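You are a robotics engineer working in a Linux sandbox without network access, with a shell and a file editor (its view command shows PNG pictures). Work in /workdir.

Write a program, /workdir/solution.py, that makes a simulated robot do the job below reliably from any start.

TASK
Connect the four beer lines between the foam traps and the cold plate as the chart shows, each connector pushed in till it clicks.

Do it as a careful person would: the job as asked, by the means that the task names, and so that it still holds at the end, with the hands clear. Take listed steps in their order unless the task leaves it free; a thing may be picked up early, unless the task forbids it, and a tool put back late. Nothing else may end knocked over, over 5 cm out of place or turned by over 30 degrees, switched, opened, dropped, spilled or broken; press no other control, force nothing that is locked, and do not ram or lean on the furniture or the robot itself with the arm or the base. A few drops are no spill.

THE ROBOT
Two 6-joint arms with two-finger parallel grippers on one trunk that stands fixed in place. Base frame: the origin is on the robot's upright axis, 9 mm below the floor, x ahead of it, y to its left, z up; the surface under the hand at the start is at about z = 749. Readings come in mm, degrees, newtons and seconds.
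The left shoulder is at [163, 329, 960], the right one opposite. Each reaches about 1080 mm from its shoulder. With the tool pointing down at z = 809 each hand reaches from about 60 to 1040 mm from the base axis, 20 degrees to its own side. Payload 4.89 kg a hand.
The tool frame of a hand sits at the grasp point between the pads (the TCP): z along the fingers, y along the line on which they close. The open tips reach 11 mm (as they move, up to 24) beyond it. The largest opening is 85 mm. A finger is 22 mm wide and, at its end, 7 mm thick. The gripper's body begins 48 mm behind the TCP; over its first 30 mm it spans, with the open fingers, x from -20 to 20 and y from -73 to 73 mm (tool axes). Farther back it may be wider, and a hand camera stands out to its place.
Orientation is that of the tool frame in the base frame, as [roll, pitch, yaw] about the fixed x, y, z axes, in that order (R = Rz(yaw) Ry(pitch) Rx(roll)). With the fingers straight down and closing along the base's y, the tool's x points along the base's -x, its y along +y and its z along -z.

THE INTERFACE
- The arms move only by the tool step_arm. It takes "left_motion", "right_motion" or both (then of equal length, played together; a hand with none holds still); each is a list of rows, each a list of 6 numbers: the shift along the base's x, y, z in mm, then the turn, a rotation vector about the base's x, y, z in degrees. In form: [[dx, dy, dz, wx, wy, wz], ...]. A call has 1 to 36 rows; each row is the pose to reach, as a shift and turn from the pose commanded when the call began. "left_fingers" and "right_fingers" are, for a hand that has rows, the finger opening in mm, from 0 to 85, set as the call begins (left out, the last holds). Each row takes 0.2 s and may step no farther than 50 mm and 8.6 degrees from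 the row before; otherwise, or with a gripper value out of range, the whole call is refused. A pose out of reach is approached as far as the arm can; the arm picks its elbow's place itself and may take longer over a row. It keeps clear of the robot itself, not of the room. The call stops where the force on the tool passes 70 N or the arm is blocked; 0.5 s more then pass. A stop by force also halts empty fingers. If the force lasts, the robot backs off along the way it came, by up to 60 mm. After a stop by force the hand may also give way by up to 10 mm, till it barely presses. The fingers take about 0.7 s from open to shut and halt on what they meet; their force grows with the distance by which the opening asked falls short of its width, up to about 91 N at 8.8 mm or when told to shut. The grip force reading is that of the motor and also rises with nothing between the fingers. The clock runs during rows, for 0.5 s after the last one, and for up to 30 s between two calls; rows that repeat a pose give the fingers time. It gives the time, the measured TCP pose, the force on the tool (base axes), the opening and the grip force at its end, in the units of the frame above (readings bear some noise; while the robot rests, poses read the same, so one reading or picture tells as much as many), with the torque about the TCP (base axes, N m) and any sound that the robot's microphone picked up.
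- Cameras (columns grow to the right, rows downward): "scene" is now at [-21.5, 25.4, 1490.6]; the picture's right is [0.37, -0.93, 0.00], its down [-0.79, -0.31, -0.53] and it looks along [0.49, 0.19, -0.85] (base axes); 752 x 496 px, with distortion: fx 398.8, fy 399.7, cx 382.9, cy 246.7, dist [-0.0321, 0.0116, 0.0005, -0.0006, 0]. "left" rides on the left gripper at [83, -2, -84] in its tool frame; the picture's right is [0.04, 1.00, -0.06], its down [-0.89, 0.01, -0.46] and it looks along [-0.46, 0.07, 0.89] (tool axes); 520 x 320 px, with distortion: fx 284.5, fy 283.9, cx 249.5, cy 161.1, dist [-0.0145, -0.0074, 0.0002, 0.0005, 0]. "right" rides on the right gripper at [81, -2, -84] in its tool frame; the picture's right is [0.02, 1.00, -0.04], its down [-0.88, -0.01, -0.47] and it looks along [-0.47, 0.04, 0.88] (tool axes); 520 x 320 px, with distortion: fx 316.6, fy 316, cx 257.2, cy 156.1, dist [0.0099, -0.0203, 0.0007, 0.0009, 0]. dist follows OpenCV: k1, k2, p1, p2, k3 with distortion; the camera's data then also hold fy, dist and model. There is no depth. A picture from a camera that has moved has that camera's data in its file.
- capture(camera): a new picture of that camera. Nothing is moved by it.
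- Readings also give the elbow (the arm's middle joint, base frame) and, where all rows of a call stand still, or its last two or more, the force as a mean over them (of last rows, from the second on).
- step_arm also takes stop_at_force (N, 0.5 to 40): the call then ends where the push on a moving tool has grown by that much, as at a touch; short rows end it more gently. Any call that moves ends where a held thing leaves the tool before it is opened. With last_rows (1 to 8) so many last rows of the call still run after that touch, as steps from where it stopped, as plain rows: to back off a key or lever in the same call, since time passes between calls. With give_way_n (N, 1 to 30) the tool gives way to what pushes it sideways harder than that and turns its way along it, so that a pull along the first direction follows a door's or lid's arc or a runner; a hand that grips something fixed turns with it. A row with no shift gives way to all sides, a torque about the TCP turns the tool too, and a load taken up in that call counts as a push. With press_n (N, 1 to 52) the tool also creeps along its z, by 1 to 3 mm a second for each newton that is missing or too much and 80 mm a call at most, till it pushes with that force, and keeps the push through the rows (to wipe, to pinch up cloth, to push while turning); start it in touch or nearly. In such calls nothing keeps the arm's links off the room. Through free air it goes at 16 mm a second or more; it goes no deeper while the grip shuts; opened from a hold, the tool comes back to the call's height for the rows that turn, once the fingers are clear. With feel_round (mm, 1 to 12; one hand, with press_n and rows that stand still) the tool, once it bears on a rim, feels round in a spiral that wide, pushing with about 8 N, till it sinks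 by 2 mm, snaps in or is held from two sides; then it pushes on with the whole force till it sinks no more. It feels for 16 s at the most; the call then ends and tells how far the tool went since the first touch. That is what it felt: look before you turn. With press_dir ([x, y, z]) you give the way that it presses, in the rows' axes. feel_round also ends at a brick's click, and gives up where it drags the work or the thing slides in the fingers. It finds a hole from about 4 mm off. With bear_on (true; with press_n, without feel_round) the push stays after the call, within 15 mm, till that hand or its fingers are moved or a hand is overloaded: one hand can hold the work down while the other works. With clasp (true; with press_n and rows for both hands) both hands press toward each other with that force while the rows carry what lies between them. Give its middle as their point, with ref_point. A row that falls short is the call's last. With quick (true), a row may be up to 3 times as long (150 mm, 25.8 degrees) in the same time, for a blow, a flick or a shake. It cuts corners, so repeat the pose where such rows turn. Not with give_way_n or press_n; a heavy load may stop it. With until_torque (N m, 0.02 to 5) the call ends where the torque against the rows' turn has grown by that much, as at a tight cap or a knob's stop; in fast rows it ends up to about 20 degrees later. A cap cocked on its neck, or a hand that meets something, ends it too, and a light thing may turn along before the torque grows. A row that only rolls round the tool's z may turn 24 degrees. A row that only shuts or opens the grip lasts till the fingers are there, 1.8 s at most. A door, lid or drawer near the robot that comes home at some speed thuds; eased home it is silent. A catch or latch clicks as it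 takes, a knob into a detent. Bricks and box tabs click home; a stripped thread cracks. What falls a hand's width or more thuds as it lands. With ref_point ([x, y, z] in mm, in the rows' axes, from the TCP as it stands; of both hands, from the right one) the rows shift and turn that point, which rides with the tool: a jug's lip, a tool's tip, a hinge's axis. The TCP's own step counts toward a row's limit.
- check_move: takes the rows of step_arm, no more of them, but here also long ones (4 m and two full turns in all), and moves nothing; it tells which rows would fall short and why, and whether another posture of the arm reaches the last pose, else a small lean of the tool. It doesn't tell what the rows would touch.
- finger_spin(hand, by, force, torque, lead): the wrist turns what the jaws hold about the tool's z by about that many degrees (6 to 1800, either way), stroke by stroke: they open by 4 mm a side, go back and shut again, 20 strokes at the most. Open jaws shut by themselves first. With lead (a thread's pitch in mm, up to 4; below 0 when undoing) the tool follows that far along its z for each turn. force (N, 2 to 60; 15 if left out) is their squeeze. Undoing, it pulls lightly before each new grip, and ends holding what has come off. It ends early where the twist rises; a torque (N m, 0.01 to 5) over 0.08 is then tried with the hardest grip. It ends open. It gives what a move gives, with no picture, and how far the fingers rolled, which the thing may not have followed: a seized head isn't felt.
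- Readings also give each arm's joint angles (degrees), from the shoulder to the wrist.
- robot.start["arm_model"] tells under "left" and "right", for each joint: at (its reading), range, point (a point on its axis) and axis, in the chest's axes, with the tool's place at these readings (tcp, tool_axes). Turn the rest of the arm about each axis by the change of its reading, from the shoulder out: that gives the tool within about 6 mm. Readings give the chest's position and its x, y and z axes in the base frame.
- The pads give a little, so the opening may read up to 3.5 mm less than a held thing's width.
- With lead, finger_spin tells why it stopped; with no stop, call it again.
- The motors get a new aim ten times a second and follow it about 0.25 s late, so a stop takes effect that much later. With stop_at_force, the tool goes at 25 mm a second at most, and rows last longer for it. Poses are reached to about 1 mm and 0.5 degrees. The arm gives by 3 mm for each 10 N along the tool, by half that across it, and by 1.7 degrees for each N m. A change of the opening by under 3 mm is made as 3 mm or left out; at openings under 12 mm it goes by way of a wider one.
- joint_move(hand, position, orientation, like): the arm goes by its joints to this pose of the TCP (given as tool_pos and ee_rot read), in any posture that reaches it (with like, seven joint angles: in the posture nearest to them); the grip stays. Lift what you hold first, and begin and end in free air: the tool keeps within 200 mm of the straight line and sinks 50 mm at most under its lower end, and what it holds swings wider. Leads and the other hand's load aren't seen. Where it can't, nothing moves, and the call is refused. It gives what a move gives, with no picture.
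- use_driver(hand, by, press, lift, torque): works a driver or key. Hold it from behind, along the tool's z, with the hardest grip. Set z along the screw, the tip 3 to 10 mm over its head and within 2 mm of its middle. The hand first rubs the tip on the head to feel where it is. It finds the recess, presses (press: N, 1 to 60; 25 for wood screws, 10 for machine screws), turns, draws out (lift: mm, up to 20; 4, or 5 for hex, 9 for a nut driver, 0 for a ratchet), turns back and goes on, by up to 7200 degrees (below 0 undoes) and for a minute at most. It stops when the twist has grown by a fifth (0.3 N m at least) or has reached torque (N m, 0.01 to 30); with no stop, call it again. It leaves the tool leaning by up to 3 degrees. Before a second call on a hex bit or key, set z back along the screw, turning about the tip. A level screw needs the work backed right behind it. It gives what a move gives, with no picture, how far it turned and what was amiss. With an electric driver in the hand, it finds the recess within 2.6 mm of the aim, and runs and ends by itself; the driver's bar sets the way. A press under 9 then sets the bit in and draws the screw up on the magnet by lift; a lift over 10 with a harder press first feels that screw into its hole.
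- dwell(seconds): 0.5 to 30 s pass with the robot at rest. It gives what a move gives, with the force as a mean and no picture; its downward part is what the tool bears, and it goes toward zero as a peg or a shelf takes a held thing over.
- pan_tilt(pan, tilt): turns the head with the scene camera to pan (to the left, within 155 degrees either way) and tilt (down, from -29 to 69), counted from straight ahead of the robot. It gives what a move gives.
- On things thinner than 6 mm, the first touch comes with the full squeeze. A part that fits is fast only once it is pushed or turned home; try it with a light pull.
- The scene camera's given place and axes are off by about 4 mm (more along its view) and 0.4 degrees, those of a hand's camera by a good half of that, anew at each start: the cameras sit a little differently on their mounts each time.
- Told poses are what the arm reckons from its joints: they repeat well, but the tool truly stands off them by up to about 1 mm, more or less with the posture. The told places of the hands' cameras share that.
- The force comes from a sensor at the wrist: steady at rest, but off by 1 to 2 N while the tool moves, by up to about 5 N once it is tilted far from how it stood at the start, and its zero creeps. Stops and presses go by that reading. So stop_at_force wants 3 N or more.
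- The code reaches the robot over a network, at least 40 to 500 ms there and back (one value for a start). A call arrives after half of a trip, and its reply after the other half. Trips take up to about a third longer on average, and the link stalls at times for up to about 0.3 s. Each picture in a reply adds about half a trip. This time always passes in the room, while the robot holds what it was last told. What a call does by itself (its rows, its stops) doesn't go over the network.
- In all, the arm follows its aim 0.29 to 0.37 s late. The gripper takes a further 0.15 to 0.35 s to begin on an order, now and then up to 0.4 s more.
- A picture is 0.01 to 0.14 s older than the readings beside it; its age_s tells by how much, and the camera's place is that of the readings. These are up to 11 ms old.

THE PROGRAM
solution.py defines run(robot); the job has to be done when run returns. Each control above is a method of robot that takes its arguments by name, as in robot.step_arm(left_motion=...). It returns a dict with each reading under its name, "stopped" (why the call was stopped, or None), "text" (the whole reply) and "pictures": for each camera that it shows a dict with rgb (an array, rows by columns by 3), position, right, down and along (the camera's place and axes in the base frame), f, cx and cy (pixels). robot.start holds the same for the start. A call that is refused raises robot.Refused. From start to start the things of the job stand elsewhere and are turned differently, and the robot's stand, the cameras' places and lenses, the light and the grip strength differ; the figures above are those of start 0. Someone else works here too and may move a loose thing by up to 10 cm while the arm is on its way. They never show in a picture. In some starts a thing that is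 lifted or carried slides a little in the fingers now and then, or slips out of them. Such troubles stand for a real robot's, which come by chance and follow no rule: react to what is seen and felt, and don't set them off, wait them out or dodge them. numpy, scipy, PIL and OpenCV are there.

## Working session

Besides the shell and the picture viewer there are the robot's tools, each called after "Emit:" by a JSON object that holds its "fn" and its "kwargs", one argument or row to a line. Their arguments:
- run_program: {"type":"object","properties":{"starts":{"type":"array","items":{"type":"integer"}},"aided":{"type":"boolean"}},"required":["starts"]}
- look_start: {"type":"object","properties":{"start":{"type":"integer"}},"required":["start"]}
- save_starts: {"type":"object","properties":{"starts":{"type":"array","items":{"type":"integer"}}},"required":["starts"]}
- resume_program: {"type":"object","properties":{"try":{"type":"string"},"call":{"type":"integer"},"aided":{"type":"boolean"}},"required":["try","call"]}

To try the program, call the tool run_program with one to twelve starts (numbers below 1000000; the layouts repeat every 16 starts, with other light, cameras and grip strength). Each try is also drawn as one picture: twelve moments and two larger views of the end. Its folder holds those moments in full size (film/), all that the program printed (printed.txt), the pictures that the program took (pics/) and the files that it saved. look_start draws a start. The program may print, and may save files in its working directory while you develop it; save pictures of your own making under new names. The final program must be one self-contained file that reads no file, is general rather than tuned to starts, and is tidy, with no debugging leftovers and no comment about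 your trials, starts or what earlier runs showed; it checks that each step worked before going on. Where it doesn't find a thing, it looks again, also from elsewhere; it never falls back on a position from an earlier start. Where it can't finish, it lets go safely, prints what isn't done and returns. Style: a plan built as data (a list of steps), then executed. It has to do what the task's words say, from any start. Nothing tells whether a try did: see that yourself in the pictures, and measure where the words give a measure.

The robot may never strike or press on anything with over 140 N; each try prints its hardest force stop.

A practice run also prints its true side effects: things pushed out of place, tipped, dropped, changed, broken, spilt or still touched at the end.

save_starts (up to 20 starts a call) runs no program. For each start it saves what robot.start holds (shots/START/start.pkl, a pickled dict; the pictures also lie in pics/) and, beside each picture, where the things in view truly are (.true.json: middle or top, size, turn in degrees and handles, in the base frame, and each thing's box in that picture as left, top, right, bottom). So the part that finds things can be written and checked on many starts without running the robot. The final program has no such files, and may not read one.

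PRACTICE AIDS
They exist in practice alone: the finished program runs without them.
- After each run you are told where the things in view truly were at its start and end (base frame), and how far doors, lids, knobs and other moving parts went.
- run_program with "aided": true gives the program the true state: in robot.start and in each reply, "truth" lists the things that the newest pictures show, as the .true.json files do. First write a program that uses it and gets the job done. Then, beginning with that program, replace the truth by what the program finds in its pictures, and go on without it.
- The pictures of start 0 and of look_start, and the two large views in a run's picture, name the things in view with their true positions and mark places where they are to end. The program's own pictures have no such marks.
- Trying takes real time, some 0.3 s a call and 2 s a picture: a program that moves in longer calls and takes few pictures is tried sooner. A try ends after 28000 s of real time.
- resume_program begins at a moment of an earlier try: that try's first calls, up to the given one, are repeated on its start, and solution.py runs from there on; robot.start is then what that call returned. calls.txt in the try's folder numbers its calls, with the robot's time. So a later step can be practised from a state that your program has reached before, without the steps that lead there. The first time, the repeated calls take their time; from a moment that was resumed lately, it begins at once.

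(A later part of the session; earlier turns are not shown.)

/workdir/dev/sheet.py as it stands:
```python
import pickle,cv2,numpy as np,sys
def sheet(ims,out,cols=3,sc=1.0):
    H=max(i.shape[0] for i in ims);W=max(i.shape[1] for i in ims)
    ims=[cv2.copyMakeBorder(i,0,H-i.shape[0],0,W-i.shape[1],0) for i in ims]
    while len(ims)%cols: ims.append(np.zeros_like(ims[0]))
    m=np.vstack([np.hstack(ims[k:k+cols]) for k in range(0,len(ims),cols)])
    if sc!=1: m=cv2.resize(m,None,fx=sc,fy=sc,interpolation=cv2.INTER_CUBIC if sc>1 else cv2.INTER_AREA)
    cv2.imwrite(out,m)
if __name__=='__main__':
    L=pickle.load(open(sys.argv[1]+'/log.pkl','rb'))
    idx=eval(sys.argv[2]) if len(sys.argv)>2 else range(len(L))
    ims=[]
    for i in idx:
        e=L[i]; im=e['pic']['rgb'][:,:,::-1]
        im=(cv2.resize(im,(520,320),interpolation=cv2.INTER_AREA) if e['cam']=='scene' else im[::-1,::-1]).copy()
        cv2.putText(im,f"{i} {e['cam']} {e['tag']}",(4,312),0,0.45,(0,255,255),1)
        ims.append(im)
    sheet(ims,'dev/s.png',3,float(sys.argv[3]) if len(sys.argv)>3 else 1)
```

View /workdir/dev/s.png

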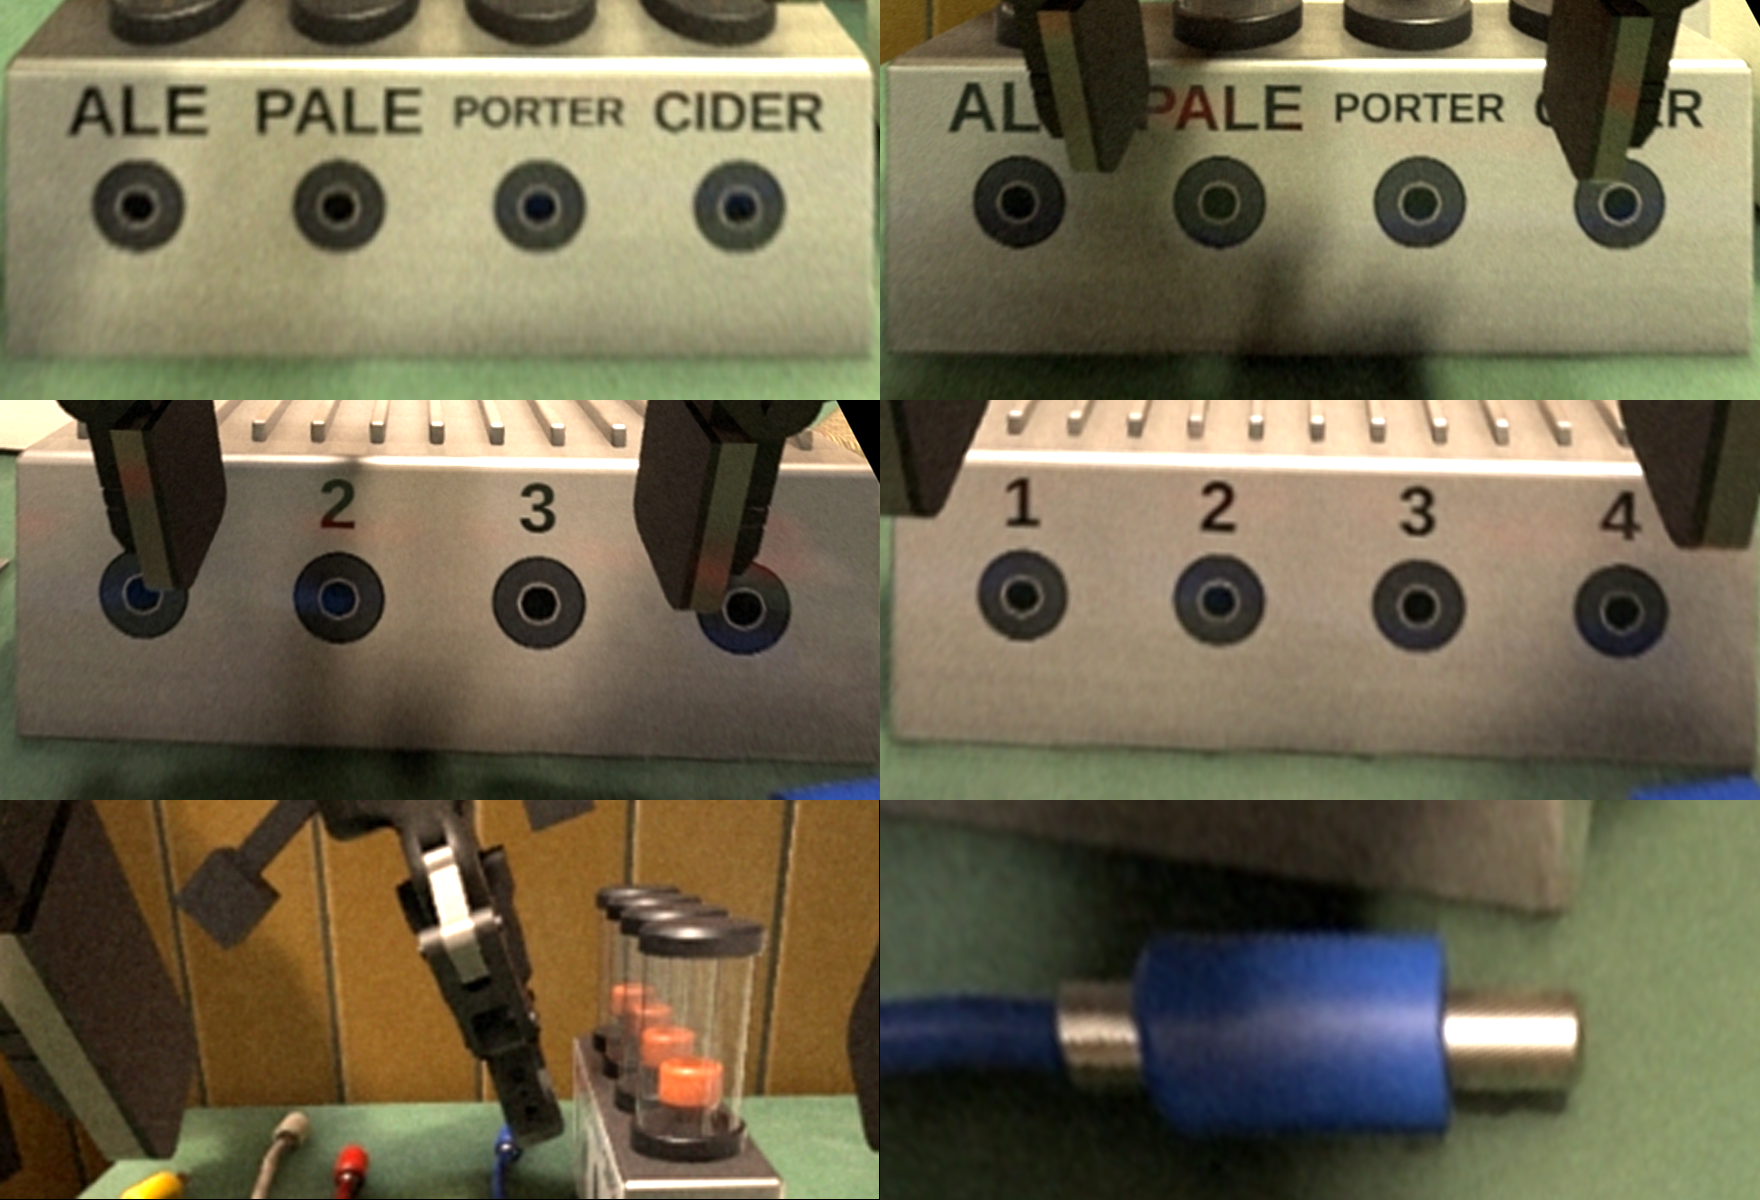

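```bash
cd /workdir; cat > dev/base0.py <<'E'
import numpy as np, pickle, cv2
from scipy.spatial.transform import Rotation as Rot
def toolR(head, lean, side=0.0):
    return (Rot.from_euler('z',head,degrees=True)*Rot.from_euler('x',side,degrees=True)*Rot.from_euler('y',-lean,degrees=True)).as_matrix()@np.diag([-1.,1,-1])
class B:
    def __init__(s,robot):
        s.r=robot; s.last=robot.start; s.log=[]; s.cmd={h:s.pose(h) for h in('left','right')}; s.out=open('out.txt','w')
    def pr(s,*a): print(*a,file=s.out,flush=True)
    def pose(s,h):
        return np.array(s.last[h+'_tool_pos'],float),Rot.from_euler('xyz',s.last[h+'_ee_rot'],degrees=True).as_matrix()
    def go(s,h,p,R=None,f=None,step=45,q=False,hold=0,**kw):
        p0,R0=s.cmd[h]; p=np.array(p,float)
        if R is None: R=R0
        d=np.array(p,float)-p0; w=Rot.from_matrix(R@R0.T).as_rotvec(degrees=True)
        n=int(max(1,np.ceil(np.linalg.norm(d)/step),np.ceil(np.linalg.norm(w)/8)))
        n=min(n,36-hold)
        rows=[list(map(float,np.r_[d,w]*min(i+1,n)/n)) for i in range(n+hold)]
        a={h+'_motion':rows}
        if f is not None: a[h+'_fingers']=f
        s.last=s.r.step_arm(**a,**kw)
        p1,R1=s.pose(h)
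        s.cmd[h]=(p,R)
        if s.last['stopped'] and np.linalg.norm(d)>0:
            s.cmd[h]=(p0+d*((p1-p0)@d)/(d@d),R)
        extra={k:v for k,v in s.last.items() if not any(k.startswith(x) for x in('left','right','chest','head','text','stopped','pictures','truth'))}
        if not q: s.pr('go',h,np.round(p,1),'at',p1,np.round(Rot.from_matrix(R1@R.T).as_rotvec(degrees=True),1),'F',s.last[h+'_ft_force'],s.last[h+'_wrist_torque'],'gap',s.last[h+'_finger_gap'],(s.last['stopped'] or '')[:20],extra)
        return s.last
    def cap(s,c,tag='',name=None):
        r=s.r.capture(camera=c)
        s.log.append(dict(tag=tag,cam=c,pic=r['pictures'][c],read={k:v for k,v in s.last.items() if k not in('pictures','arm_model')},truth=r.get('truth')))
        if name: s.pr([t for t in r['truth'] if t['name'].startswith(name)])
        return r
    def save(s):
        pickle.dump(s.log,open('log.pkl','wb'))
E
cat dev/base0.py > solution.py; cat >> solution.py <<'E'
def run(robot):
    b=B(robot); h='left'; L=11
    hd=82.6; u=np.array([np.cos(np.radians(hd)),np.sin(np.radians(hd)),0])
    g=np.array([464,528,757.])-u*4.5
    tcp=g+[0,0,19]-u*19*np.tan(np.radians(L))
    b.go(h,tcp+[0,0,120],toolR(hd,L),f=36); b.cap(h)
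    b.go(h,tcp+[0,0,40]); b.cap(h)
    b.go(h,tcp,step=10); b.cap(h)
    b.go(h,tcp,f=0); b.cap(h,name='blue')
    b.go(h,tcp+[0,0,35],step=10); b.cap(h,name='blue')
    R=toolR(1,L)
    S=np.array([497.8,361.4,789.])
    off=np.array([-(26+4.5+3.7),-0.6,19])
    b.go(h,S+off+[-30,100,15],toolR(40,L),step=20)
    b.go(h,S+off+[-30,0,0],R,step=20); b.cap(h,name='blue'); b.cap('scene')
    b.go(h,S+off+[-6,0,0],R,step=10); b.cap(h,name='blue')
    for dy,dz in [(12,0),(6,0),(4,0),(3,0),(2,0),(-2,0),(-3,0),(-4,0),(-6,0),(0,6),(0,4),(0,3),(0,2),(0,-2),(0,-3),(0,-4),(0,-6),(0,0)]:
        b.go(h,S+off+[-5,dy,dz],step=10,q=True)
        b.pr(dy,dz)
        r=b.go(h,S+off+[9,dy,dz],step=1,stop_at_force=5)
        if (dy,dz) in [(12,0),(0,6),(0,-6)]: b.cap(h,name='blue c')
        if (dy,dz)!=(0,0): b.go(h,S+off+[-5,dy,dz],step=5,q=True)
    b.cap(h,name='blue c')
    for i in range(14):
        r=b.go(h,b.cmd[h][0]+[1.5,0,0])
        if r[h+'_ft_force'][0]<-50: break
    b.cap(h,name='blue c')
    for i in range(8):
        r=b.go(h,b.cmd[h][0]-[1.5,0,0])
        if r[h+'_ft_force'][0]>5: break
    b.go(h,b.pose(h)[0],f=30)
    b.go(h,b.cmd[h][0]+[-10,0,60]); b.cap(h,name='blue')
    b.go(h,b.cmd[h][0]+[-40,-100,150],f=85); b.cap(h,name='blue')
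    b.save()
E
```

```text
(no output)
```

Emit:
{"fn": "run_program", "kwargs": {
  "starts": [0],
  "aided": true
}}

```text
start 0: the program ran to its end; ended at 130 s after 99 calls; force stops 0; side effects: none; picture: runs/004_start0/film.png
truly, at the start (base frame, mm): red beer line middle [408.0, 241.0, 753.0]; red connector middle [379.0, 485.0, 757.0], turned -173.0 degrees; red connector middle [425.0, -5.0, 757.0], turned 179.0 degrees; yellow beer line middle [277.0, 203.0, 753.0]; yellow connector middle [287.0, 446.0, 757.0], turned -16.0 degrees; yellow connector middle [281.0, -43.0, 757.0], turned 178.0 degrees; blue beer line middle [459.0, 282.0, 753.0]; blue connector middle [464.0, 528.0, 757.0], turned 175.0 degrees; blue connector middle [485.0, 39.0, 757.0], turned -33.0 degrees; white beer line middle [329.0, 306.0, 753.0]; white connector middle [333.0, 552.0, 757.0], turned 180.0 degrees; white connector middle [325.0, 60.0, 757.0], turned -4.0 degrees; whisky box middle [460.0, -118.0, 766.0], turned -91.0 degrees; shortbread box middle [536.0, -122.0, 766.0], turned -87.0 degrees; whisky box middle [384.0, -131.0, 766.0], turned -87.0 degrees; tweed purse middle [660.0, -105.0, 762.0]
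truly, at the end (base frame, mm): red beer line middle [403.0, 240.0, 753.0]; red connector middle [379.0, 485.0, 757.0], turned 5.0 degrees; red connector middle [427.0, -5.0, 757.0], turned -161.0 degrees; yellow beer line middle [277.0, 203.0, 753.0]; yellow connector middle [287.0, 446.0, 757.0], turned -16.0 degrees; yellow connector middle [281.0, -43.0, 757.0], turned 178.0 degrees; blue beer line middle [399.0, 189.0, 757.0]; blue connector middle [476.0, 358.0, 782.0], turned -146.0 degrees; blue connector middle [510.0, -2.0, 757.0], turned -138.0 degrees; white beer line middle [329.0, 306.0, 753.0]; white connector middle [333.0, 552.0, 757.0], turned 180.0 degrees; white connector middle [325.0, 60.0, 757.0], turned -4.0 degrees; whisky box middle [460.0, -118.0, 766.0], turned -91.0 degrees; shortbread box middle [536.0, -122.0, 766.0], turned -87.0 degrees; line chart middle [742.0, 248.0, 884.0], turned -94.0 degrees; whisky box middle [384.0, -131.0, 766.0], turned -87.0 degrees
```

```bash
cd /workdir; sed -e "s/, 'size': \[16.0, 16.0, 52.0\]//g; s/, 'box': \[[0-9, ]*\]//g; s/'name': //g; s/go left //" runs/004_start0/out.txt | cut -c1-420; python3 dev/sheet.py runs/004_start0
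```

```text
[462.9 519.9 896. ] at [462.8 519.2 895.6] [-0.  -0.   0.2] F [0.7, 0.2, 0.5] [-0.03, 0.11, 0.01] gap 35.9  {'t': 2.9}
[462.9 519.9 816. ] at [462.7 519.2 816.6] [-0.1  0.  -0. ] F [0.5, 0.1, 0.4] [0.0, 0.05, 0.02] gap 35.9  {'t': 4.2}
[462.9 519.9 776. ] at [463.3 522.1 779.6] [-0.9 -1.   0.9] F [0.0, 10.6, 10.7] [-0.8, -0.5, 0.58] gap 35.9  {'t': 5.8}
[462.9 519.9 776. ] at [464.2 522.2 778.6] [-0.9 -0.7  0.9] F [3.5, 9.1, 7.4] [-0.68, -0.17, 0.47] gap 15.7  {'t': 7.5}
[{'blue beer line', 'centre': [459.0, 282.0, 753.0], 'corners': [[462.0, 505.0, 757.0], [481.0, 63.0, 757.0], [481.0, 63.0, 757.0], [462.0, 505.0, 757.0]], 'top_z': 757.0}, {'blue connector', 'centre': [465.0, 528.0, 757.0], 'yaw': -8.0, 'tilt': 90, 'foot_top_z': [749.0, 765.0]}, {'blue connector', 'centre': [485.0, 39.0, 757.0], 'yaw': -170.0, 'tilt': 90, 'foot_top_z': [749.0, 765.0]}]
[462.9 519.9 811. ] at [462.8 519.9 811.1] [-0.1  0.1  0. ] F [0.4, 0.0, -0.1] [0.02, 0.06, 0.01] gap 15.7  {'t': 9.2}
[{'blue beer line', 'centre': [458.0, 282.0, 762.0], 'corners': [[460.0, 503.0, 789.0], [481.0, 63.0, 757.0], [481.0, 63.0, 757.0], [460.0, 503.0, 789.0]], 'top_z': 789.0}, {'blue connector', 'centre': [463.0, 526.0, 790.0], 'yaw': -30.0, 'tilt': 91, 'foot_top_z': [781.0, 798.0]}, {'blue connector', 'centre': [485.0, 40.0, 757.0], 'yaw': -170.0, 'tilt': 90, 'foot_top_z': [749.0, 766.0]}]
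[433.6 460.8 823. ] at [433.9 460.4 823.3] [ 0.2 -0.2  0. ] F [0.9, -0.1, 0.2] [0.02, 0.15, 0.01] gap 15.7  {'t': 11.3}
[433.6 360.8 808. ] at [433.7 360.6 808.1] [-0.1 -0.1  0.2] F [-0.1, -0.1, 0.1] [0.01, -0.02, 0.02] gap 15.9  {'t': 13.2}
[{'blue beer line', 'centre': [389.0, 193.0, 762.0], 'corners': [[360.0, 338.0, 775.0], [496.0, 17.0, 757.0], [496.0, 17.0, 757.0], [416.0, 361.0, 786.0]], 'top_z': 786.0}, {'blue connector', 'centre': [440.0, 361.0, 787.0], 'yaw': -119.0, 'tilt': 91, 'foot_top_z': [778.0, 795.0]}, {'blue connector', 'centre': [511.0, -2.0, 757.0], 'yaw': -145.0, 'tilt': 90, 'foot_top_z': [749.0, 766.0]}]
[457.6 360.8 808. ] at [457.2 360.2 807.8] [-0.1 -0.1  0.3] F [-0.3, -0.1, 0.1] [0.03, -0.04, 0.01] gap 15.7  {'t': 14.8}
[{'blue beer line', 'centre': [397.0, 194.0, 762.0], 'corners': [[382.0, 339.0, 775.0], [496.0, 17.0, 757.0], [496.0, 17.0, 757.0], [440.0, 360.0, 786.0]], 'top_z': 786.0}, {'blue connector', 'centre': [463.0, 361.0, 787.0], 'yaw': -119.0, 'tilt': 91, 'foot_top_z': [778.0, 795.0]}, {'blue connector', 'centre': [511.0, -2.0, 757.0], 'yaw': -145.0, 'tilt': 90, 'foot_top_z': [749.0, 766.0]}]
12 0
[472.6 372.8 808. ] at [466.7 372.3 807.5] [-0.1  0.1  0.4] F [-0.6, -0.7, -0.6] [0.05, 0.0, 0.01] gap 15.7 stopped in row 12 (l {'t': 19.1}
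[{'blue connector', 'centre': [473.0, 373.0, 786.0], 'yaw': -111.0, 'tilt': 91, 'foot_top_z': [778.0, 795.0]}, {'blue connector', 'centre': [510.0, -2.0, 757.0], 'yaw': -141.0, 'tilt': 90, 'foot_top_z': [749.0, 766.0]}]
6 0
[472.6 366.8 808. ] at [466.8 367.1 807.6] [-0.1  0.1 -0.1] F [-0.8, -0.7, -0.8] [0.06, -0.01, 0.01] gap 15.7 stopped in row 12 (l {'t': 24.3}
4 0
[472.6 364.8 808. ] at [466.6 364.7 807.5] [-0.1  0.1 -0.1] F [-0.6, -0.7, -0.6] [0.07, 0.0, 0.03] gap 15.7 stopped in row 12 (l {'t': 29.3}
3 0
[472.6 363.8 808. ] at [467.  363.6 808.2] [-0.1  0.1 -0.1] F [-1.0, -0.2, -0.5] [0.03, -0.01, 0.01] gap 15.7 stopped in row 11 (l {'t': 34.2}
2 0
[472.6 362.8 808. ] at [467.  362.7 807.3] [-0.1  0.1 -0.1] F [-1.0, -0.4, -0.5] [0.02, -0.01, 0.01] gap 15.7 stopped in row 12 (l {'t': 39.1}
-2 0
[472.6 358.8 808. ] at [467.  358.7 807.6] [-0.1  0.1 -0.1] F [-1.1, -0.1, -0.5] [0.02, -0.03, 0.01] gap 15.7 stopped in row 11 (l {'t': 44.1}
-3 0
[472.6 357.8 808. ] at [466.9 357.9 808. ] [-0.1  0.1 -0.1] F [-0.6, -0.8, -0.5] [0.07, 0.0, 0.03] gap 15.7 stopped in row 12 (l {'t': 49.0}
-4 0
[472.6 356.8 808. ] at [467.2 356.5 807.7] [-0.1  0.1 -0.1] F [-0.8, -0.5, 0.2] [0.04, 0.04, 0.02] gap 15.7 stopped in row 12 (l {'t': 54.1}
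-6 0
[472.6 354.8 808. ] at [467.4 354.5 808. ] [-0.1  0.3 -0.1] F [-0.1, -0.1, -0.3] [0.02, 0.02, 0.02] gap 15.7 stopped in row 12 (l {'t': 59.2}
0 6
[472.6 360.8 814. ] at [466.9 360.4 813.5] [ 0.1 -0.1 -0.1] F [-1.0, -0.7, -0.6] [0.1, -0.08, 0.04] gap 15.7 stopped in row 12 (l {'t': 64.2}
[{'blue connector', 'centre': [473.0, 361.0, 792.0], 'yaw': -101.0, 'tilt': 91, 'foot_top_z': [783.0, 802.0]}, {'blue connector', 'centre': [510.0, -2.0, 757.0], 'yaw': -138.0, 'tilt': 90, 'foot_top_z': [749.0, 766.0]}]
0 4
[472.6 360.8 812. ] at [467.8 360.6 810.8] [ 0.1 -0.1 -0.1] F [-0.6, -0.5, -1.2] [0.06, -0.03, 0.02] gap 15.7 stopped in row 12 (l {'t': 69.4}
0 3
[472.6 360.8 811. ] at [470.3 360.7 810. ] [0.1 0.2 0. ] F [1.1, -0.2, 0.0] [0.04, 0.02, 0.02] gap 15.7 stopped in row 14 (l {'t': 75.1}
0 2
[472.6 360.8 810. ] at [470.1 360.9 809.6] [0.1 0.3 0. ] F [-0.8, -0.7, -0.4] [0.13, -0.07, 0.03] gap 15.7 stopped in row 14 (l {'t': 81.0}
0 -2
[472.6 360.8 806. ] at [467.  360.4 805.5] [0.1 0.3 0. ] F [-0.8, -0.9, -0.1] [0.11, -0.01, 0.03] gap 15.7 stopped in row 12 (l {'t': 86.3}
0 -3
[472.6 360.8 805. ] at [467.  360.4 804.6] [0.1 0.3 0. ] F [-0.7, -0.9, 0.0] [0.1, 0.02, 0.03] gap 15.7 stopped in row 12 (l {'t': 91.3}
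0 -4
[472.6 360.8 804. ] at [467.  360.9 803.2] [0.1 0.5 0. ] F [-0.5, -0.8, -0.2] [0.09, 0.02, 0.02] gap 15.7 stopped in row 12 (l {'t': 96.4}
0 -6
[472.6 360.8 802. ] at [466.9 360.5 801.4] [0.3 0.  0.1] F [0.0, -0.5, 0.1] [0.08, 0.16, 0.02] gap 15.7 stopped in row 11 (l {'t': 101.4}
[{'blue connector', 'centre': [473.0, 361.0, 780.0], 'yaw': -100.0, 'tilt': 91, 'foot_top_z': [771.0, 789.0]}, {'blue connector', 'centre': [510.0, -2.0, 757.0], 'yaw': -138.0, 'tilt': 90, 'foot_top_z': [748.0, 766.0]}]
0 0
[472.6 360.8 808. ] at [467.6 360.7 808.5] [0.2 0.  0. ] F [-0.2, -0.1, 0.8] [0.0, -0.03, 0.01] gap 15.7 stopped in row 11 (l {'t': 106.4}
[{'blue connector', 'centre': [474.0, 361.0, 787.0], 'yaw': -101.0, 'tilt': 91, 'foot_top_z': [778.0, 796.0]}, {'blue connector', 'centre': [510.0, -2.0, 757.0], 'yaw': -138.0, 'tilt': 90, 'foot_top_z': [748.0, 766.0]}]
[469.1 360.8 808. ] at [467.7 360.8 808.6] [ 0.2  0.1 -0.1] F [-2.4, -0.7, 1.4] [-0.03, 0.05, -0.01] gap 15.7  {'t': 107.5}
[470.6 360.8 808. ] at [467.8 360.7 808.8] [0.3 0.4 0.1] F [-8.5, -0.3, 2.8] [0.03, 0.1, 0.03] gap 15.7  {'t': 108.5}
[472.1 360.8 808. ] at [467.9 360.8 808.8] [0.2 0.4 0. ] F [-12.3, -0.8, 6.5] [-0.01, 0.09, 0.0] gap 15.7  {'t': 109.4}
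[473.6 360.8 808. ] at [468.  360.7 808.9] [0.3 0.6 0.2] F [-16.1, 0.4, 7.3] [0.02, 0.16, 0.06] gap 15.7  {'t': 110.3}
[475.1 360.8 808. ] at [468.2 360.6 808.8] [0.4 1.  0.2] F [-22.5, 0.9, 8.9] [0.06, 0.31, 0.09] gap 15.7  {'t': 111.2}
[476.6 360.8 808. ] at [468.3 360.6 809. ] [0.3 1.2 0.2] F [-25.2, 0.3, 9.3] [0.08, 0.35, 0.07] gap 15.7  {'t': 112.1}
[478.1 360.8 808. ] at [468.4 360.7 809.1] [0.3 1.3 0.2] F [-28.0, -0.2, 10.3] [0.02, 0.37, 0.03] gap 15.7  {'t': 113.0}
[479.6 360.8 808. ] at [468.6 360.6 809.3] [0.3 1.6 0.2] F [-34.9, -0.2, 11.1] [0.05, 0.51, 0.07] gap 15.7  {'t': 114.0}
[481.1 360.8 808. ] at [468.7 360.7 809.4] [0.3 1.8 0.2] F [-38.1, -0.7, 11.6] [0.04, 0.56, 0.06] gap 15.7  {'t': 114.9}
[482.6 360.8 808. ] at [468.8 360.6 809.5] [0.4 1.9 0.2] F [-42.6, 0.4, 14.7] [0.09, 0.57, 0.1] gap 15.7  {'t': 115.8}
[484.1 360.8 808. ] at [469.  360.6 809.8] [0.4 2.2 0.2] F [-48.0, 1.9, 16.2] [0.08, 0.66, 0.08] gap 15.7  {'t': 116.7}
[485.6 360.8 808. ] at [469.1 360.6 809.9] [0.4 2.4 0.2] F [-50.7, 1.3, 17.4] [0.05, 0.72, 0.09] gap 15.7  {'t': 117.7}
[{'blue connector', 'centre': [474.0, 361.0, 788.0], 'yaw': -82.0, 'tilt': 89, 'foot_top_z': [779.0, 798.0]}, {'blue connector', 'centre': [510.0, -2.0, 757.0], 'yaw': -138.0, 'tilt': 90, 'foot_top_z': [748.0, 766.0]}]
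[484.1 360.8 808. ] at [469.1 360.6 809.9] [0.5 2.3 0.2] F [-48.1, 2.1, 16.1] [0.05, 0.69, 0.1] gap 15.7  {'t': 118.7}
[482.6 360.8 808. ] at [469.  360.6 809.7] [0.4 1.9 0.2] F [-42.8, 1.0, 14.7] [0.08, 0.57, 0.09] gap 15.7  {'t': 119.6}
[481.1 360.8 808. ] at [469.  360.6 809.7] [0.4 1.8 0.2] F [-40.1, 1.5, 13.8] [0.09, 0.54, 0.1] gap 15.7  {'t': 120.6}
[479.6 360.8 808. ] at [468.9 360.7 809.5] [0.4 1.4 0.2] F [-33.3, 1.0, 12.8] [0.07, 0.41, 0.09] gap 15.7  {'t': 121.5}
[478.1 360.8 808. ] at [468.8 360.6 809.5] [0.4 1.3 0.2] F [-30.2, 2.0, 12.0] [0.06, 0.35, 0.1] gap 15.7  {'t': 122.4}
[476.6 360.8 808. ] at [468.8 360.7 809.4] [0.4 1.1 0.2] F [-26.1, 0.3, 10.8] [0.07, 0.3, 0.08] gap 15.7  {'t': 123.3}
[475.1 360.8 808. ] at [468.7 360.8 809.3] [0.3 0.8 0.1] F [-19.0, -0.3, 7.4] [0.04, 0.27, 0.05] gap 15.7  {'t': 124.3}
[473.6 360.8 808. ] at [468.7 360.8 809.2] [0.3 0.7 0.2] F [-16.1, 0.1, 6.4] [0.06, 0.22, 0.06] gap 15.7  {'t': 125.2}
[468.7 360.8 809.2] at [468.7 360.8 809. ] [0.  0.  0.1] F [-0.3, -0.1, 0.3] [0.0, -0.03, 0.01] gap 30.0  {'t': 126.7}
[458.7 360.8 869.2] at [458.8 360.4 868.6] [0.  0.  0.1] F [0.3, -0.3, -0.3] [0.05, 0.05, 0.0] gap 30.0  {'t': 128.0}
[{'blue beer line', 'centre': [399.0, 189.0, 757.0], 'corners': [[394.0, 325.0, 756.0], [414.0, 77.0, 759.0], [494.0, 16.0, 757.0], [454.0, 354.0, 775.0]], 'top_z': 775.0}, {'blue connector', 'centre': [476.0, 358.0, 782.0], 'yaw': -146.0, 'tilt': 106, 'foot_top_z': [766.0, 798.0]}, {'blue connector', 'centre': [510.0, -2.0, 757.0], 'yaw': -138.0, 'tilt': 90, 'foot_top_z': [748.0, 767.0]}]
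[ 418.7  260.8 1019.2] at [ 418.2  260.5 1019.1] [0.1 0.2 0.2] F [-0.3, -0.8, -0.4] [0.11, -0.03, 0.01] gap 85.3  {'t': 129.9}
[{'blue beer line', 'centre': [399.0, 189.0, 757.0], 'corners': [[394.0, 325.0, 756.0], [414.0, 77.0, 759.0], [494.0, 16.0, 757.0], [454.0, 354.0, 775.0]], 'top_z': 775.0}, {'blue connector', 'centre': [476.0, 358.0, 782.0], 'yaw': -146.0, 'tilt': 106, 'foot_top_z': [766.0, 798.0]}, {'blue connector', 'centre': [510.0, -2.0, 757.0], 'yaw': -138.0, 'tilt': 90, 'foot_top_z': [748.0, 767.0]}]
```

View /workdir/dev/s.png

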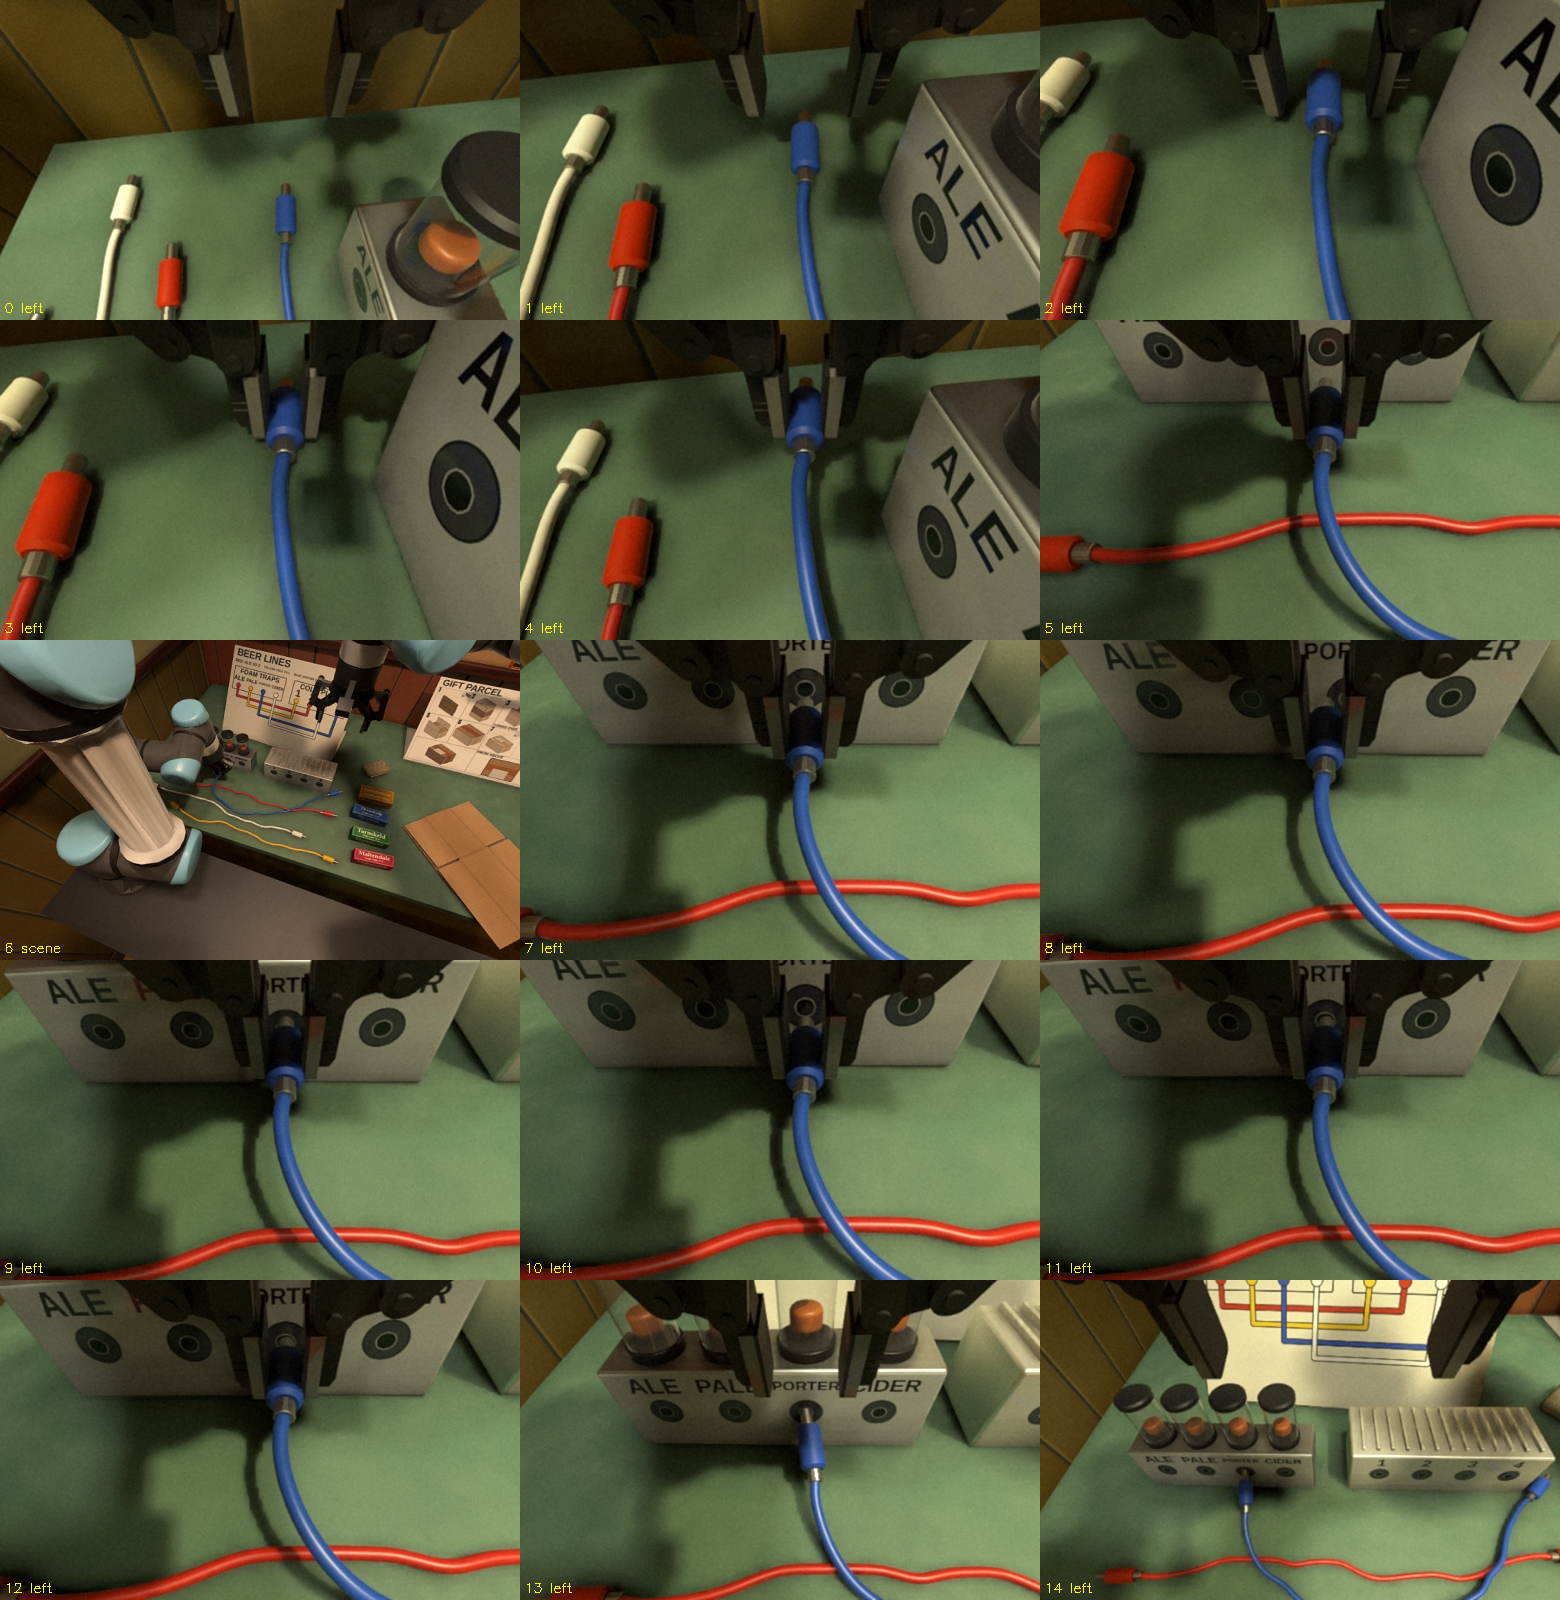

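```bash
cd /workdir; cat dev/base0.py > solution.py; cat >> solution.py <<'E'
def run(robot):
    b=B(robot); h='left'; L=11
    hd=95; u=np.array([np.cos(np.radians(hd)),np.sin(np.radians(hd)),0])
    g=np.array([379,485,757.])-u*4.5
    tcp=g+[0,0,18.5]-u*18.5*np.tan(np.radians(L))
    b.go(h,tcp+[0,0,120],toolR(hd,L),f=36,q=1)
    b.go(h,tcp+[0,0,20],q=1)
    b.go(h,tcp,step=10)
    b.go(h,tcp,f=0)
    b.go(h,tcp+[0,0,35],step=10,q=1)
    R=toolR(1,L)
    S=np.array([499,461.5,790.])
    off=np.array([-(26+4.5+3.7),-0.6,18.5])
    b.go(h,S+off+[-30,0,0],R,step=20,q=1); b.cap(h,name='red c')
    b.go(h,S+off+[-3,0,0],R,step=10)
    for i in range(20):
        r=b.go(h,b.cmd[h][0]+[1.5,0,0])
        if r[h+'_ft_force'][0]<-45: break
        if 'click' in r['text']: b.pr(r['text'][-200:])
    b.cap(h,name='red c')
    for i in range(14):
        r=b.go(h,b.cmd[h][0]-[3,0,0])
        if r[h+'_tool_pos'][0]<(S+off)[0]-2: break
    for dy,dz in [(2,0),(0,-3),(-3,3),(0,5)]:
        b.pr('---',dy,dz)
        b.go(h,S+off+[-3,dy,dz],step=10,q=True)
        r=b.go(h,b.cmd[h][0],press_n=35,feel_round=7,press_dir=[1,0.017,0]); b.pr(r['text'].split('head pan')[1])
        b.cap(h,name='red c')
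        r=b.go(h,b.cmd[h][0]); b.cmd[h]=b.pose(h)
        b.go(h,b.cmd[h][0]-[28,0,0],step=3)
        b.cmd[h]=(b.pose(h)[0],R)
    b.go(h,S+off+[-3,0,0],step=10,q=True)
    r=b.go(h,b.cmd[h][0],press_n=35,press_dir=[1,0.017,0],hold=10); b.pr(r['text'].split('head pan')[1])
    b.go(h,b.cmd[h][0],f=30); b.cmd[h]=b.pose(h)
    b.go(h,b.cmd[h][0]+[-10,0,60]); b.cap(h,name='red c')
    b.save()
E
```

```text
(no output)
```

Emit:
{"fn": "run_program", "kwargs": {
  "starts": [0],
  "aided": true
}}

```text
start 0: the program ran to its end; ended at 98 s after 64 calls; force stops 0; side effects: none; picture: runs/005_start0/film.png
truly, at the start (base frame, mm): red beer line middle [408.0, 241.0, 753.0]; red connector middle [379.0, 485.0, 757.0], turned -173.0 degrees; red connector middle [425.0, -5.0, 757.0], turned 179.0 degrees; yellow beer line middle [277.0, 203.0, 753.0]; yellow connector middle [287.0, 446.0, 757.0], turned -16.0 degrees; yellow connector middle [281.0, -43.0, 757.0], turned 178.0 degrees; blue beer line middle [459.0, 282.0, 753.0]; blue connector middle [464.0, 528.0, 757.0], turned 175.0 degrees; blue connector middle [485.0, 39.0, 757.0], turned -33.0 degrees; white beer line middle [329.0, 306.0, 753.0]; white connector middle [333.0, 552.0, 757.0], turned 180.0 degrees; white connector middle [325.0, 60.0, 757.0], turned -4.0 degrees; whisky box middle [460.0, -118.0, 766.0], turned -91.0 degrees; shortbread box middle [536.0, -122.0, 766.0], turned -87.0 degrees; whisky box middle [384.0, -131.0, 766.0], turned -87.0 degrees; tweed purse middle [660.0, -105.0, 762.0]
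truly, at the end (base frame, mm): red beer line middle [365.0, 285.0, 763.0]; red connector middle [474.0, 458.0, 789.0], turned -37.0 degrees; red connector middle [411.0, 62.0, 757.0], turned 23.0 degrees; yellow beer line middle [277.0, 203.0, 753.0]; yellow connector middle [287.0, 446.0, 757.0], turned -16.0 degrees; yellow connector middle [281.0, -43.0, 757.0], turned 178.0 degrees; blue beer line middle [459.0, 282.0, 753.0]; blue connector middle [464.0, 528.0, 757.0], turned 175.0 degrees; blue connector middle [485.0, 39.0, 757.0], turned -33.0 degrees; white beer line middle [328.0, 306.0, 753.0]; white connector middle [325.0, 60.0, 757.0], turned 179.0 degrees; line chart middle [742.0, 248.0, 884.0], turned -94.0 degrees; whisky box middle [460.0, -118.0, 766.0], turned -91.0 degrees; shortbread box middle [536.0, -122.0, 766.0], turned -87.0 degrees; whisky box middle [384.0, -131.0, 766.0], turned -87.0 degrees; tweed purse middle [660.0, -105.0, 762.0]
```

```bash
cd /workdir; sed -e "s/, 'size': \[16.0, 16.0, 52.0\]//g; s/, 'box': \[[0-9, ]*\]//g; s/'name': //g; s/go left //; s/}, {.*//" runs/005_start0/out.txt | cut -c1-420
```

```text
[379.7 476.9 775.5] at [379.4 477.2 775.8] [-0.2 -0.1 -0. ] F [-0.1, 0.0, 0.8] [-0.01, -0.02, 0.05] gap 35.9  {'t': 5.5}
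[379.7 476.9 775.5] at [379.4 477.3 775.8] [-0.2 -0.1 -0. ] F [0.3, -0.1, 1.2] [-0.01, 0.03, 0.05] gap 15.7  {'t': 7.2}
[{'red connector', 'centre': [443.0, 461.0, 790.0], 'yaw': 90.0, 'tilt': 90, 'foot_top_z': [782.0, 798.0]
[461.8 460.9 808.5] at [461.5 460.6 808.2] [-0.1  0.1 -0. ] F [-0.6, 0.0, 0.0] [-0.01, -0.08, 0.01] gap 15.7  {'t': 13.4}
[463.3 460.9 808.5] at [464.  460.5 808.1] [-0.1  0.1  0.1] F [-0.1, -0.6, -0.3] [0.05, -0.02, 0.02] gap 15.7  {'t': 14.3}
[464.8 460.9 808.5] at [464.6 460.8 807.8] [-0.2  0.2 -0. ] F [-1.2, -1.3, -0.5] [0.09, -0.04, 0.02] gap 15.7  {'t': 15.2}
[466.3 460.9 808.5] at [464.7 460.9 807.9] [-0.2  0.4 -0. ] F [-3.5, -1.7, -2.2] [0.06, 0.02, 0.01] gap 15.7  {'t': 16.1}
[467.8 460.9 808.5] at [466.3 460.3 807.8] [-0.3  0.5 -0.1] F [-4.6, -2.5, -1.8] [0.02, 0.09, -0.03] gap 15.7  {'t': 17.0}
[469.3 460.9 808.5] at [467.1 460.4 808. ] [-0.2  0.6  0.1] F [-7.7, -1.2, -1.1] [0.04, 0.12, 0.0] gap 15.7  {'t': 17.9}
[470.8 460.9 808.5] at [468.4 460.4 807.9] [-0.2  0.7 -0. ] F [-8.7, -1.6, -1.2] [0.03, 0.15, -0.01] gap 15.7  {'t': 18.8}
[472.3 460.9 808.5] at [468.5 460.4 808. ] [-0.2  0.8  0.1] F [-12.4, -1.6, 0.3] [0.0, 0.17, -0.03] gap 15.7  {'t': 19.8}
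[473.8 460.9 808.5] at [470.7 460.2 807.9] [-0.3  0.7 -0.1] F [-8.1, -2.5, -0.8] [0.04, 0.18, -0.03] gap 15.7  {'t': 20.7}
[475.3 460.9 808.5] at [471.  460.2 807.9] [-0.2  0.8  0.1] F [-11.7, -2.3, 0.6] [0.08, 0.19, 0.0] gap 15.7  {'t': 21.6}
[476.8 460.9 808.5] at [471.9 460.2 808.1] [-0.   0.9  0.1] F [-15.4, -1.3, 0.2] [0.02, 0.3, 0.02] gap 15.7  {'t': 22.6}
[478.3 460.9 808.5] at [472.  460.2 808.2] [-0.   1.   0.1] F [-18.9, -0.8, 1.6] [0.03, 0.3, 0.03] gap 15.7  {'t': 23.5}
[479.8 460.9 808.5] at [472.9 460.3 808. ] [-0.   1.2 -0. ] F [-22.5, -2.7, 1.2] [0.04, 0.28, -0.02] gap 15.7  {'t': 24.4}
[481.3 460.9 808.5] at [475.  460.2 807.9] [-0.   0.9 -0. ] F [-19.0, -2.2, 2.6] [0.06, 0.19, -0.01] gap 15.7  {'t': 25.4}
[482.8 460.9 808.5] at [477.1 460.2 808. ] [-0.  1. -0.] F [-18.6, -2.3, 0.4] [0.09, 0.21, 0.0] gap 15.7  {'t': 26.3, 'heard': 'snap'}
[484.3 460.9 808.5] at [477.5 460.2 807.9] [-0.   0.9 -0. ] F [-23.1, -1.5, 0.9] [0.05, 0.21, 0.01] gap 15.7  {'t': 27.2}
[485.8 460.9 808.5] at [477.5 460.2 807.9] [-0.  1. -0.] F [-26.3, -2.4, 1.6] [0.06, 0.17, 0.01] gap 15.7  {'t': 28.1}
[487.3 460.9 808.5] at [477.6 460.2 807.9] [-0.   1.   0.1] F [-30.9, -0.3, 2.1] [0.06, 0.13, 0.02] gap 15.7  {'t': 29.1}
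[488.8 460.9 808.5] at [477.6 460.1 808. ] [0.1 1.1 0.1] F [-38.1, 0.8, 3.3] [0.13, 0.11, 0.04] gap 15.7  {'t': 30.1}
[490.3 460.9 808.5] at [477.6 460.1 808. ] [0.1 1.2 0.1] F [-41.7, 0.5, 6.8] [0.08, 0.13, 0.03] gap 15.7  {'t': 31.0}
[491.8 460.9 808.5] at [477.7 460.3 808. ] [0.1 1.4 0.2] F [-48.3, 1.2, 7.9] [0.17, 0.13, 0.06] gap 15.7  {'t': 31.9}
[{'red connector', 'centre': [485.0, 461.0, 789.0], 'yaw': 52.0, 'tilt': 89, 'foot_top_z': [781.0, 798.0]
[488.8 460.9 808.5] at [477.7 460.3 808. ] [0.1 1.4 0.2] F [-37.7, 1.4, 5.7] [0.1, 0.28, 0.07] gap 15.7  {'t': 33.0}
[485.8 460.9 808.5] at [477.6 460.3 808. ] [0.1 1.2 0.2] F [-27.4, 0.6, 3.9] [0.15, 0.37, 0.1] gap 15.7  {'t': 34.0}
[482.8 460.9 808.5] at [477.6 460.4 807.8] [0.1 1.  0. ] F [-16.2, -2.3, 0.0] [0.06, 0.3, 0.01] gap 15.7  {'t': 34.9}
[479.8 460.9 808.5] at [477.5 460.4 807.7] [0.1 0.7 0. ] F [-10.2, -1.2, -1.4] [0.07, 0.21, 0.02] gap 15.7  {'t': 35.8}
[476.8 460.9 808.5] at [477.4 460.5 807.5] [-0.   0.2 -0.1] F [0.7, -4.4, -3.5] [0.07, 0.03, -0.04] gap 15.7  {'t': 36.7}
[473.8 460.9 808.5] at [477.2 460.4 807.4] [-0.1 -0.2 -0.2] F [11.5, -4.2, -5.4] [0.02, -0.06, -0.07] gap 15.7  {'t': 37.6}
[470.8 460.9 808.5] at [477.  460.5 807.2] [-0.1 -0.6 -0.2] F [20.9, -4.5, -6.7] [0.01, -0.16, -0.06] gap 15.7  {'t': 38.6}
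[467.8 460.9 808.5] at [476.9 460.5 807. ] [-0.1 -1.  -0.3] F [27.5, -5.7, -8.4] [0.01, -0.18, -0.1] gap 15.7  {'t': 39.5}
[464.8 460.9 808.5] at [474.5 460.6 806.8] [-0.1 -1.  -0.3] F [30.3, -5.4, -10.8] [0.08, -0.13, -0.1] gap 15.7  {'t': 40.4}
[461.8 460.9 808.5] at [461.8 460.6 808.3] [ 0.1 -0.1  0. ] F [0.5, -0.9, -1.1] [0.14, 0.05, 0.03] gap 15.7  {'t': 41.3, 'heard': 'pop'}
--- 2 0
[461.8 462.9 808.5] at [474.3 460.3 809. ] [0.  4.3 0. ] F [-3.9, -2.0, 0.1] [0.0, 0.12, -0.01] gap 15.7 stopped in row 1 (le {'t': 49.3, 'the left tool went since the first touch': [10.8, -2.7, 0.9]}
, tilt: [21.5, 58.2]
stopped in row 1 (left hand): it sank and bears again, or is held from two sides; the commanded pose is now the measured one
[{'red connector', 'centre': [481.0, 461.0, 790.0], 'yaw': 29.0, 'tilt': 87, 'foot_top_z': [781.0, 799.0]
[461.8 462.9 808.5] at [474.2 460.3 808.9] [0.  4.2 0. ] F [-4.1, -1.7, 0.3] [0.02, 0.06, -0.02] gap 15.7  {'t': 50.4}
[446.2 460.3 808.9] at [447.1 460.2 808.7] [ 0.  -0.2  0. ] F [0.4, -0.2, -0.2] [0.05, 0.04, 0.01] gap 15.7  {'t': 53.1}
--- 0 -3
[461.8 460.9 805.5] at [473.4 459.9 809.5] [1.1 6.  0.4] F [-1.4, -0.7, 0.0] [0.06, -0.07, 0.04] gap 15.7 stopped in row 1 (le {'t': 62.9, 'the left tool went since the first touch': [8.7, -1.0, 4.5]}
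, tilt: [21.5, 58.2]
stopped in row 1 (left hand): it sank and bears again, or is held from two sides; the commanded pose is now the measured one
[{'red connector', 'centre': [479.0, 460.0, 790.0], 'yaw': 7.0, 'tilt': 86, 'foot_top_z': [781.0, 800.0]
[461.8 460.9 805.5] at [473.4 459.9 809.5] [1.1 6.  0.4] F [-0.6, -0.5, -0.4] [0.05, -0.12, 0.04] gap 15.7  {'t': 64.0}
[445.4 459.9 809.5] at [446.3 459.5 809. ] [-0.   0.1 -0. ] F [0.9, -0.1, -0.2] [0.03, 0.11, 0.02] gap 15.7  {'t': 66.7}
--- -3 3
[461.8 457.9 811.5] at [472.2 458.9 810.5] [2.1 8.6 1.1] F [-1.8, -0.1, 0.3] [0.04, -0.12, 0.01] gap 15.7 stopped in row 1 (le {'t': 74.2, 'the left tool went since the first touch': [6.7, 0.8, -1.4]}
, tilt: [21.5, 58.2]
stopped in row 1 (left hand): it sank and bears again, or is held from two sides; the commanded pose is now the measured one
[{'red connector', 'centre': [477.0, 460.0, 791.0], 'yaw': -4.0, 'tilt': 84, 'foot_top_z': [781.0, 802.0]
[461.8 457.9 811.5] at [472.2 458.9 810.5] [2.1 8.6 1.1] F [-0.8, -0.2, -0.3] [0.03, -0.1, 0.0] gap 15.7  {'t': 75.3}
[444.2 458.9 810.5] at [445.  458.9 810.2] [ 0.   0.  -0.1] F [0.3, 0.0, -0.4] [0.04, 0.02, 0.01] gap 15.7  {'t': 78.0}
--- 0 5
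[461.8 460.9 813.5] at [472.1 459.1 811.4] [ 1.4 10.5  1.2] F [-2.5, -0.5, 0.7] [0.08, -0.15, 0.01] gap 15.7 stopped in row 1 (le {'t': 86.2, 'the left tool went since the first touch': [5.8, -2.2, -2.4]}
, tilt: [21.5, 58.2]
stopped in row 1 (left hand): it sank and bears again, or is held from two sides; the commanded pose is now the measured one
[{'red connector', 'centre': [476.0, 460.0, 792.0], 'yaw': 2.0, 'tilt': 82, 'foot_top_z': [781.0, 803.0]
[461.8 460.9 813.5] at [472.1 459.1 811.4] [ 1.4 10.6  1.2] F [-4.4, -1.3, 0.4] [0.06, -0.19, 0.0] gap 15.7  {'t': 87.3}
[444.1 459.1 811.4] at [444.5 459.5 811.1] [0. 0. 0.] F [0.5, -0.1, 0.0] [0.04, 0.03, 0.03] gap 15.7  {'t': 90.1}
[461.8 460.9 808.5] at [469.8 459.4 811.7] [ 1.4 12.2  1.1] F [-33.1, -2.8, 14.6] [-0.07, 0.43, 0.02] gap 15.7  {'t': 94.2}
, tilt: [21.5, 58.2]
[461.8 460.9 808.5] at [471.6 459.3 812.2] [ 1.3 12.2  1.1] F [0.0, 0.0, -0.2] [-0.02, -0.03, -0.01] gap 29.7  {'t': 96.4}
[461.6 459.3 872.2] at [470.1 461.1 868.8] [ 0.2 -1.7 -0. ] F [-0.1, 0.0, -0.7] [0.03, -0.01, 0.0] gap 29.7  {'t': 97.5}
[{'red connector', 'centre': [474.0, 458.0, 789.0], 'yaw': -37.0, 'tilt': 89, 'foot_top_z': [781.0, 798.0]
```

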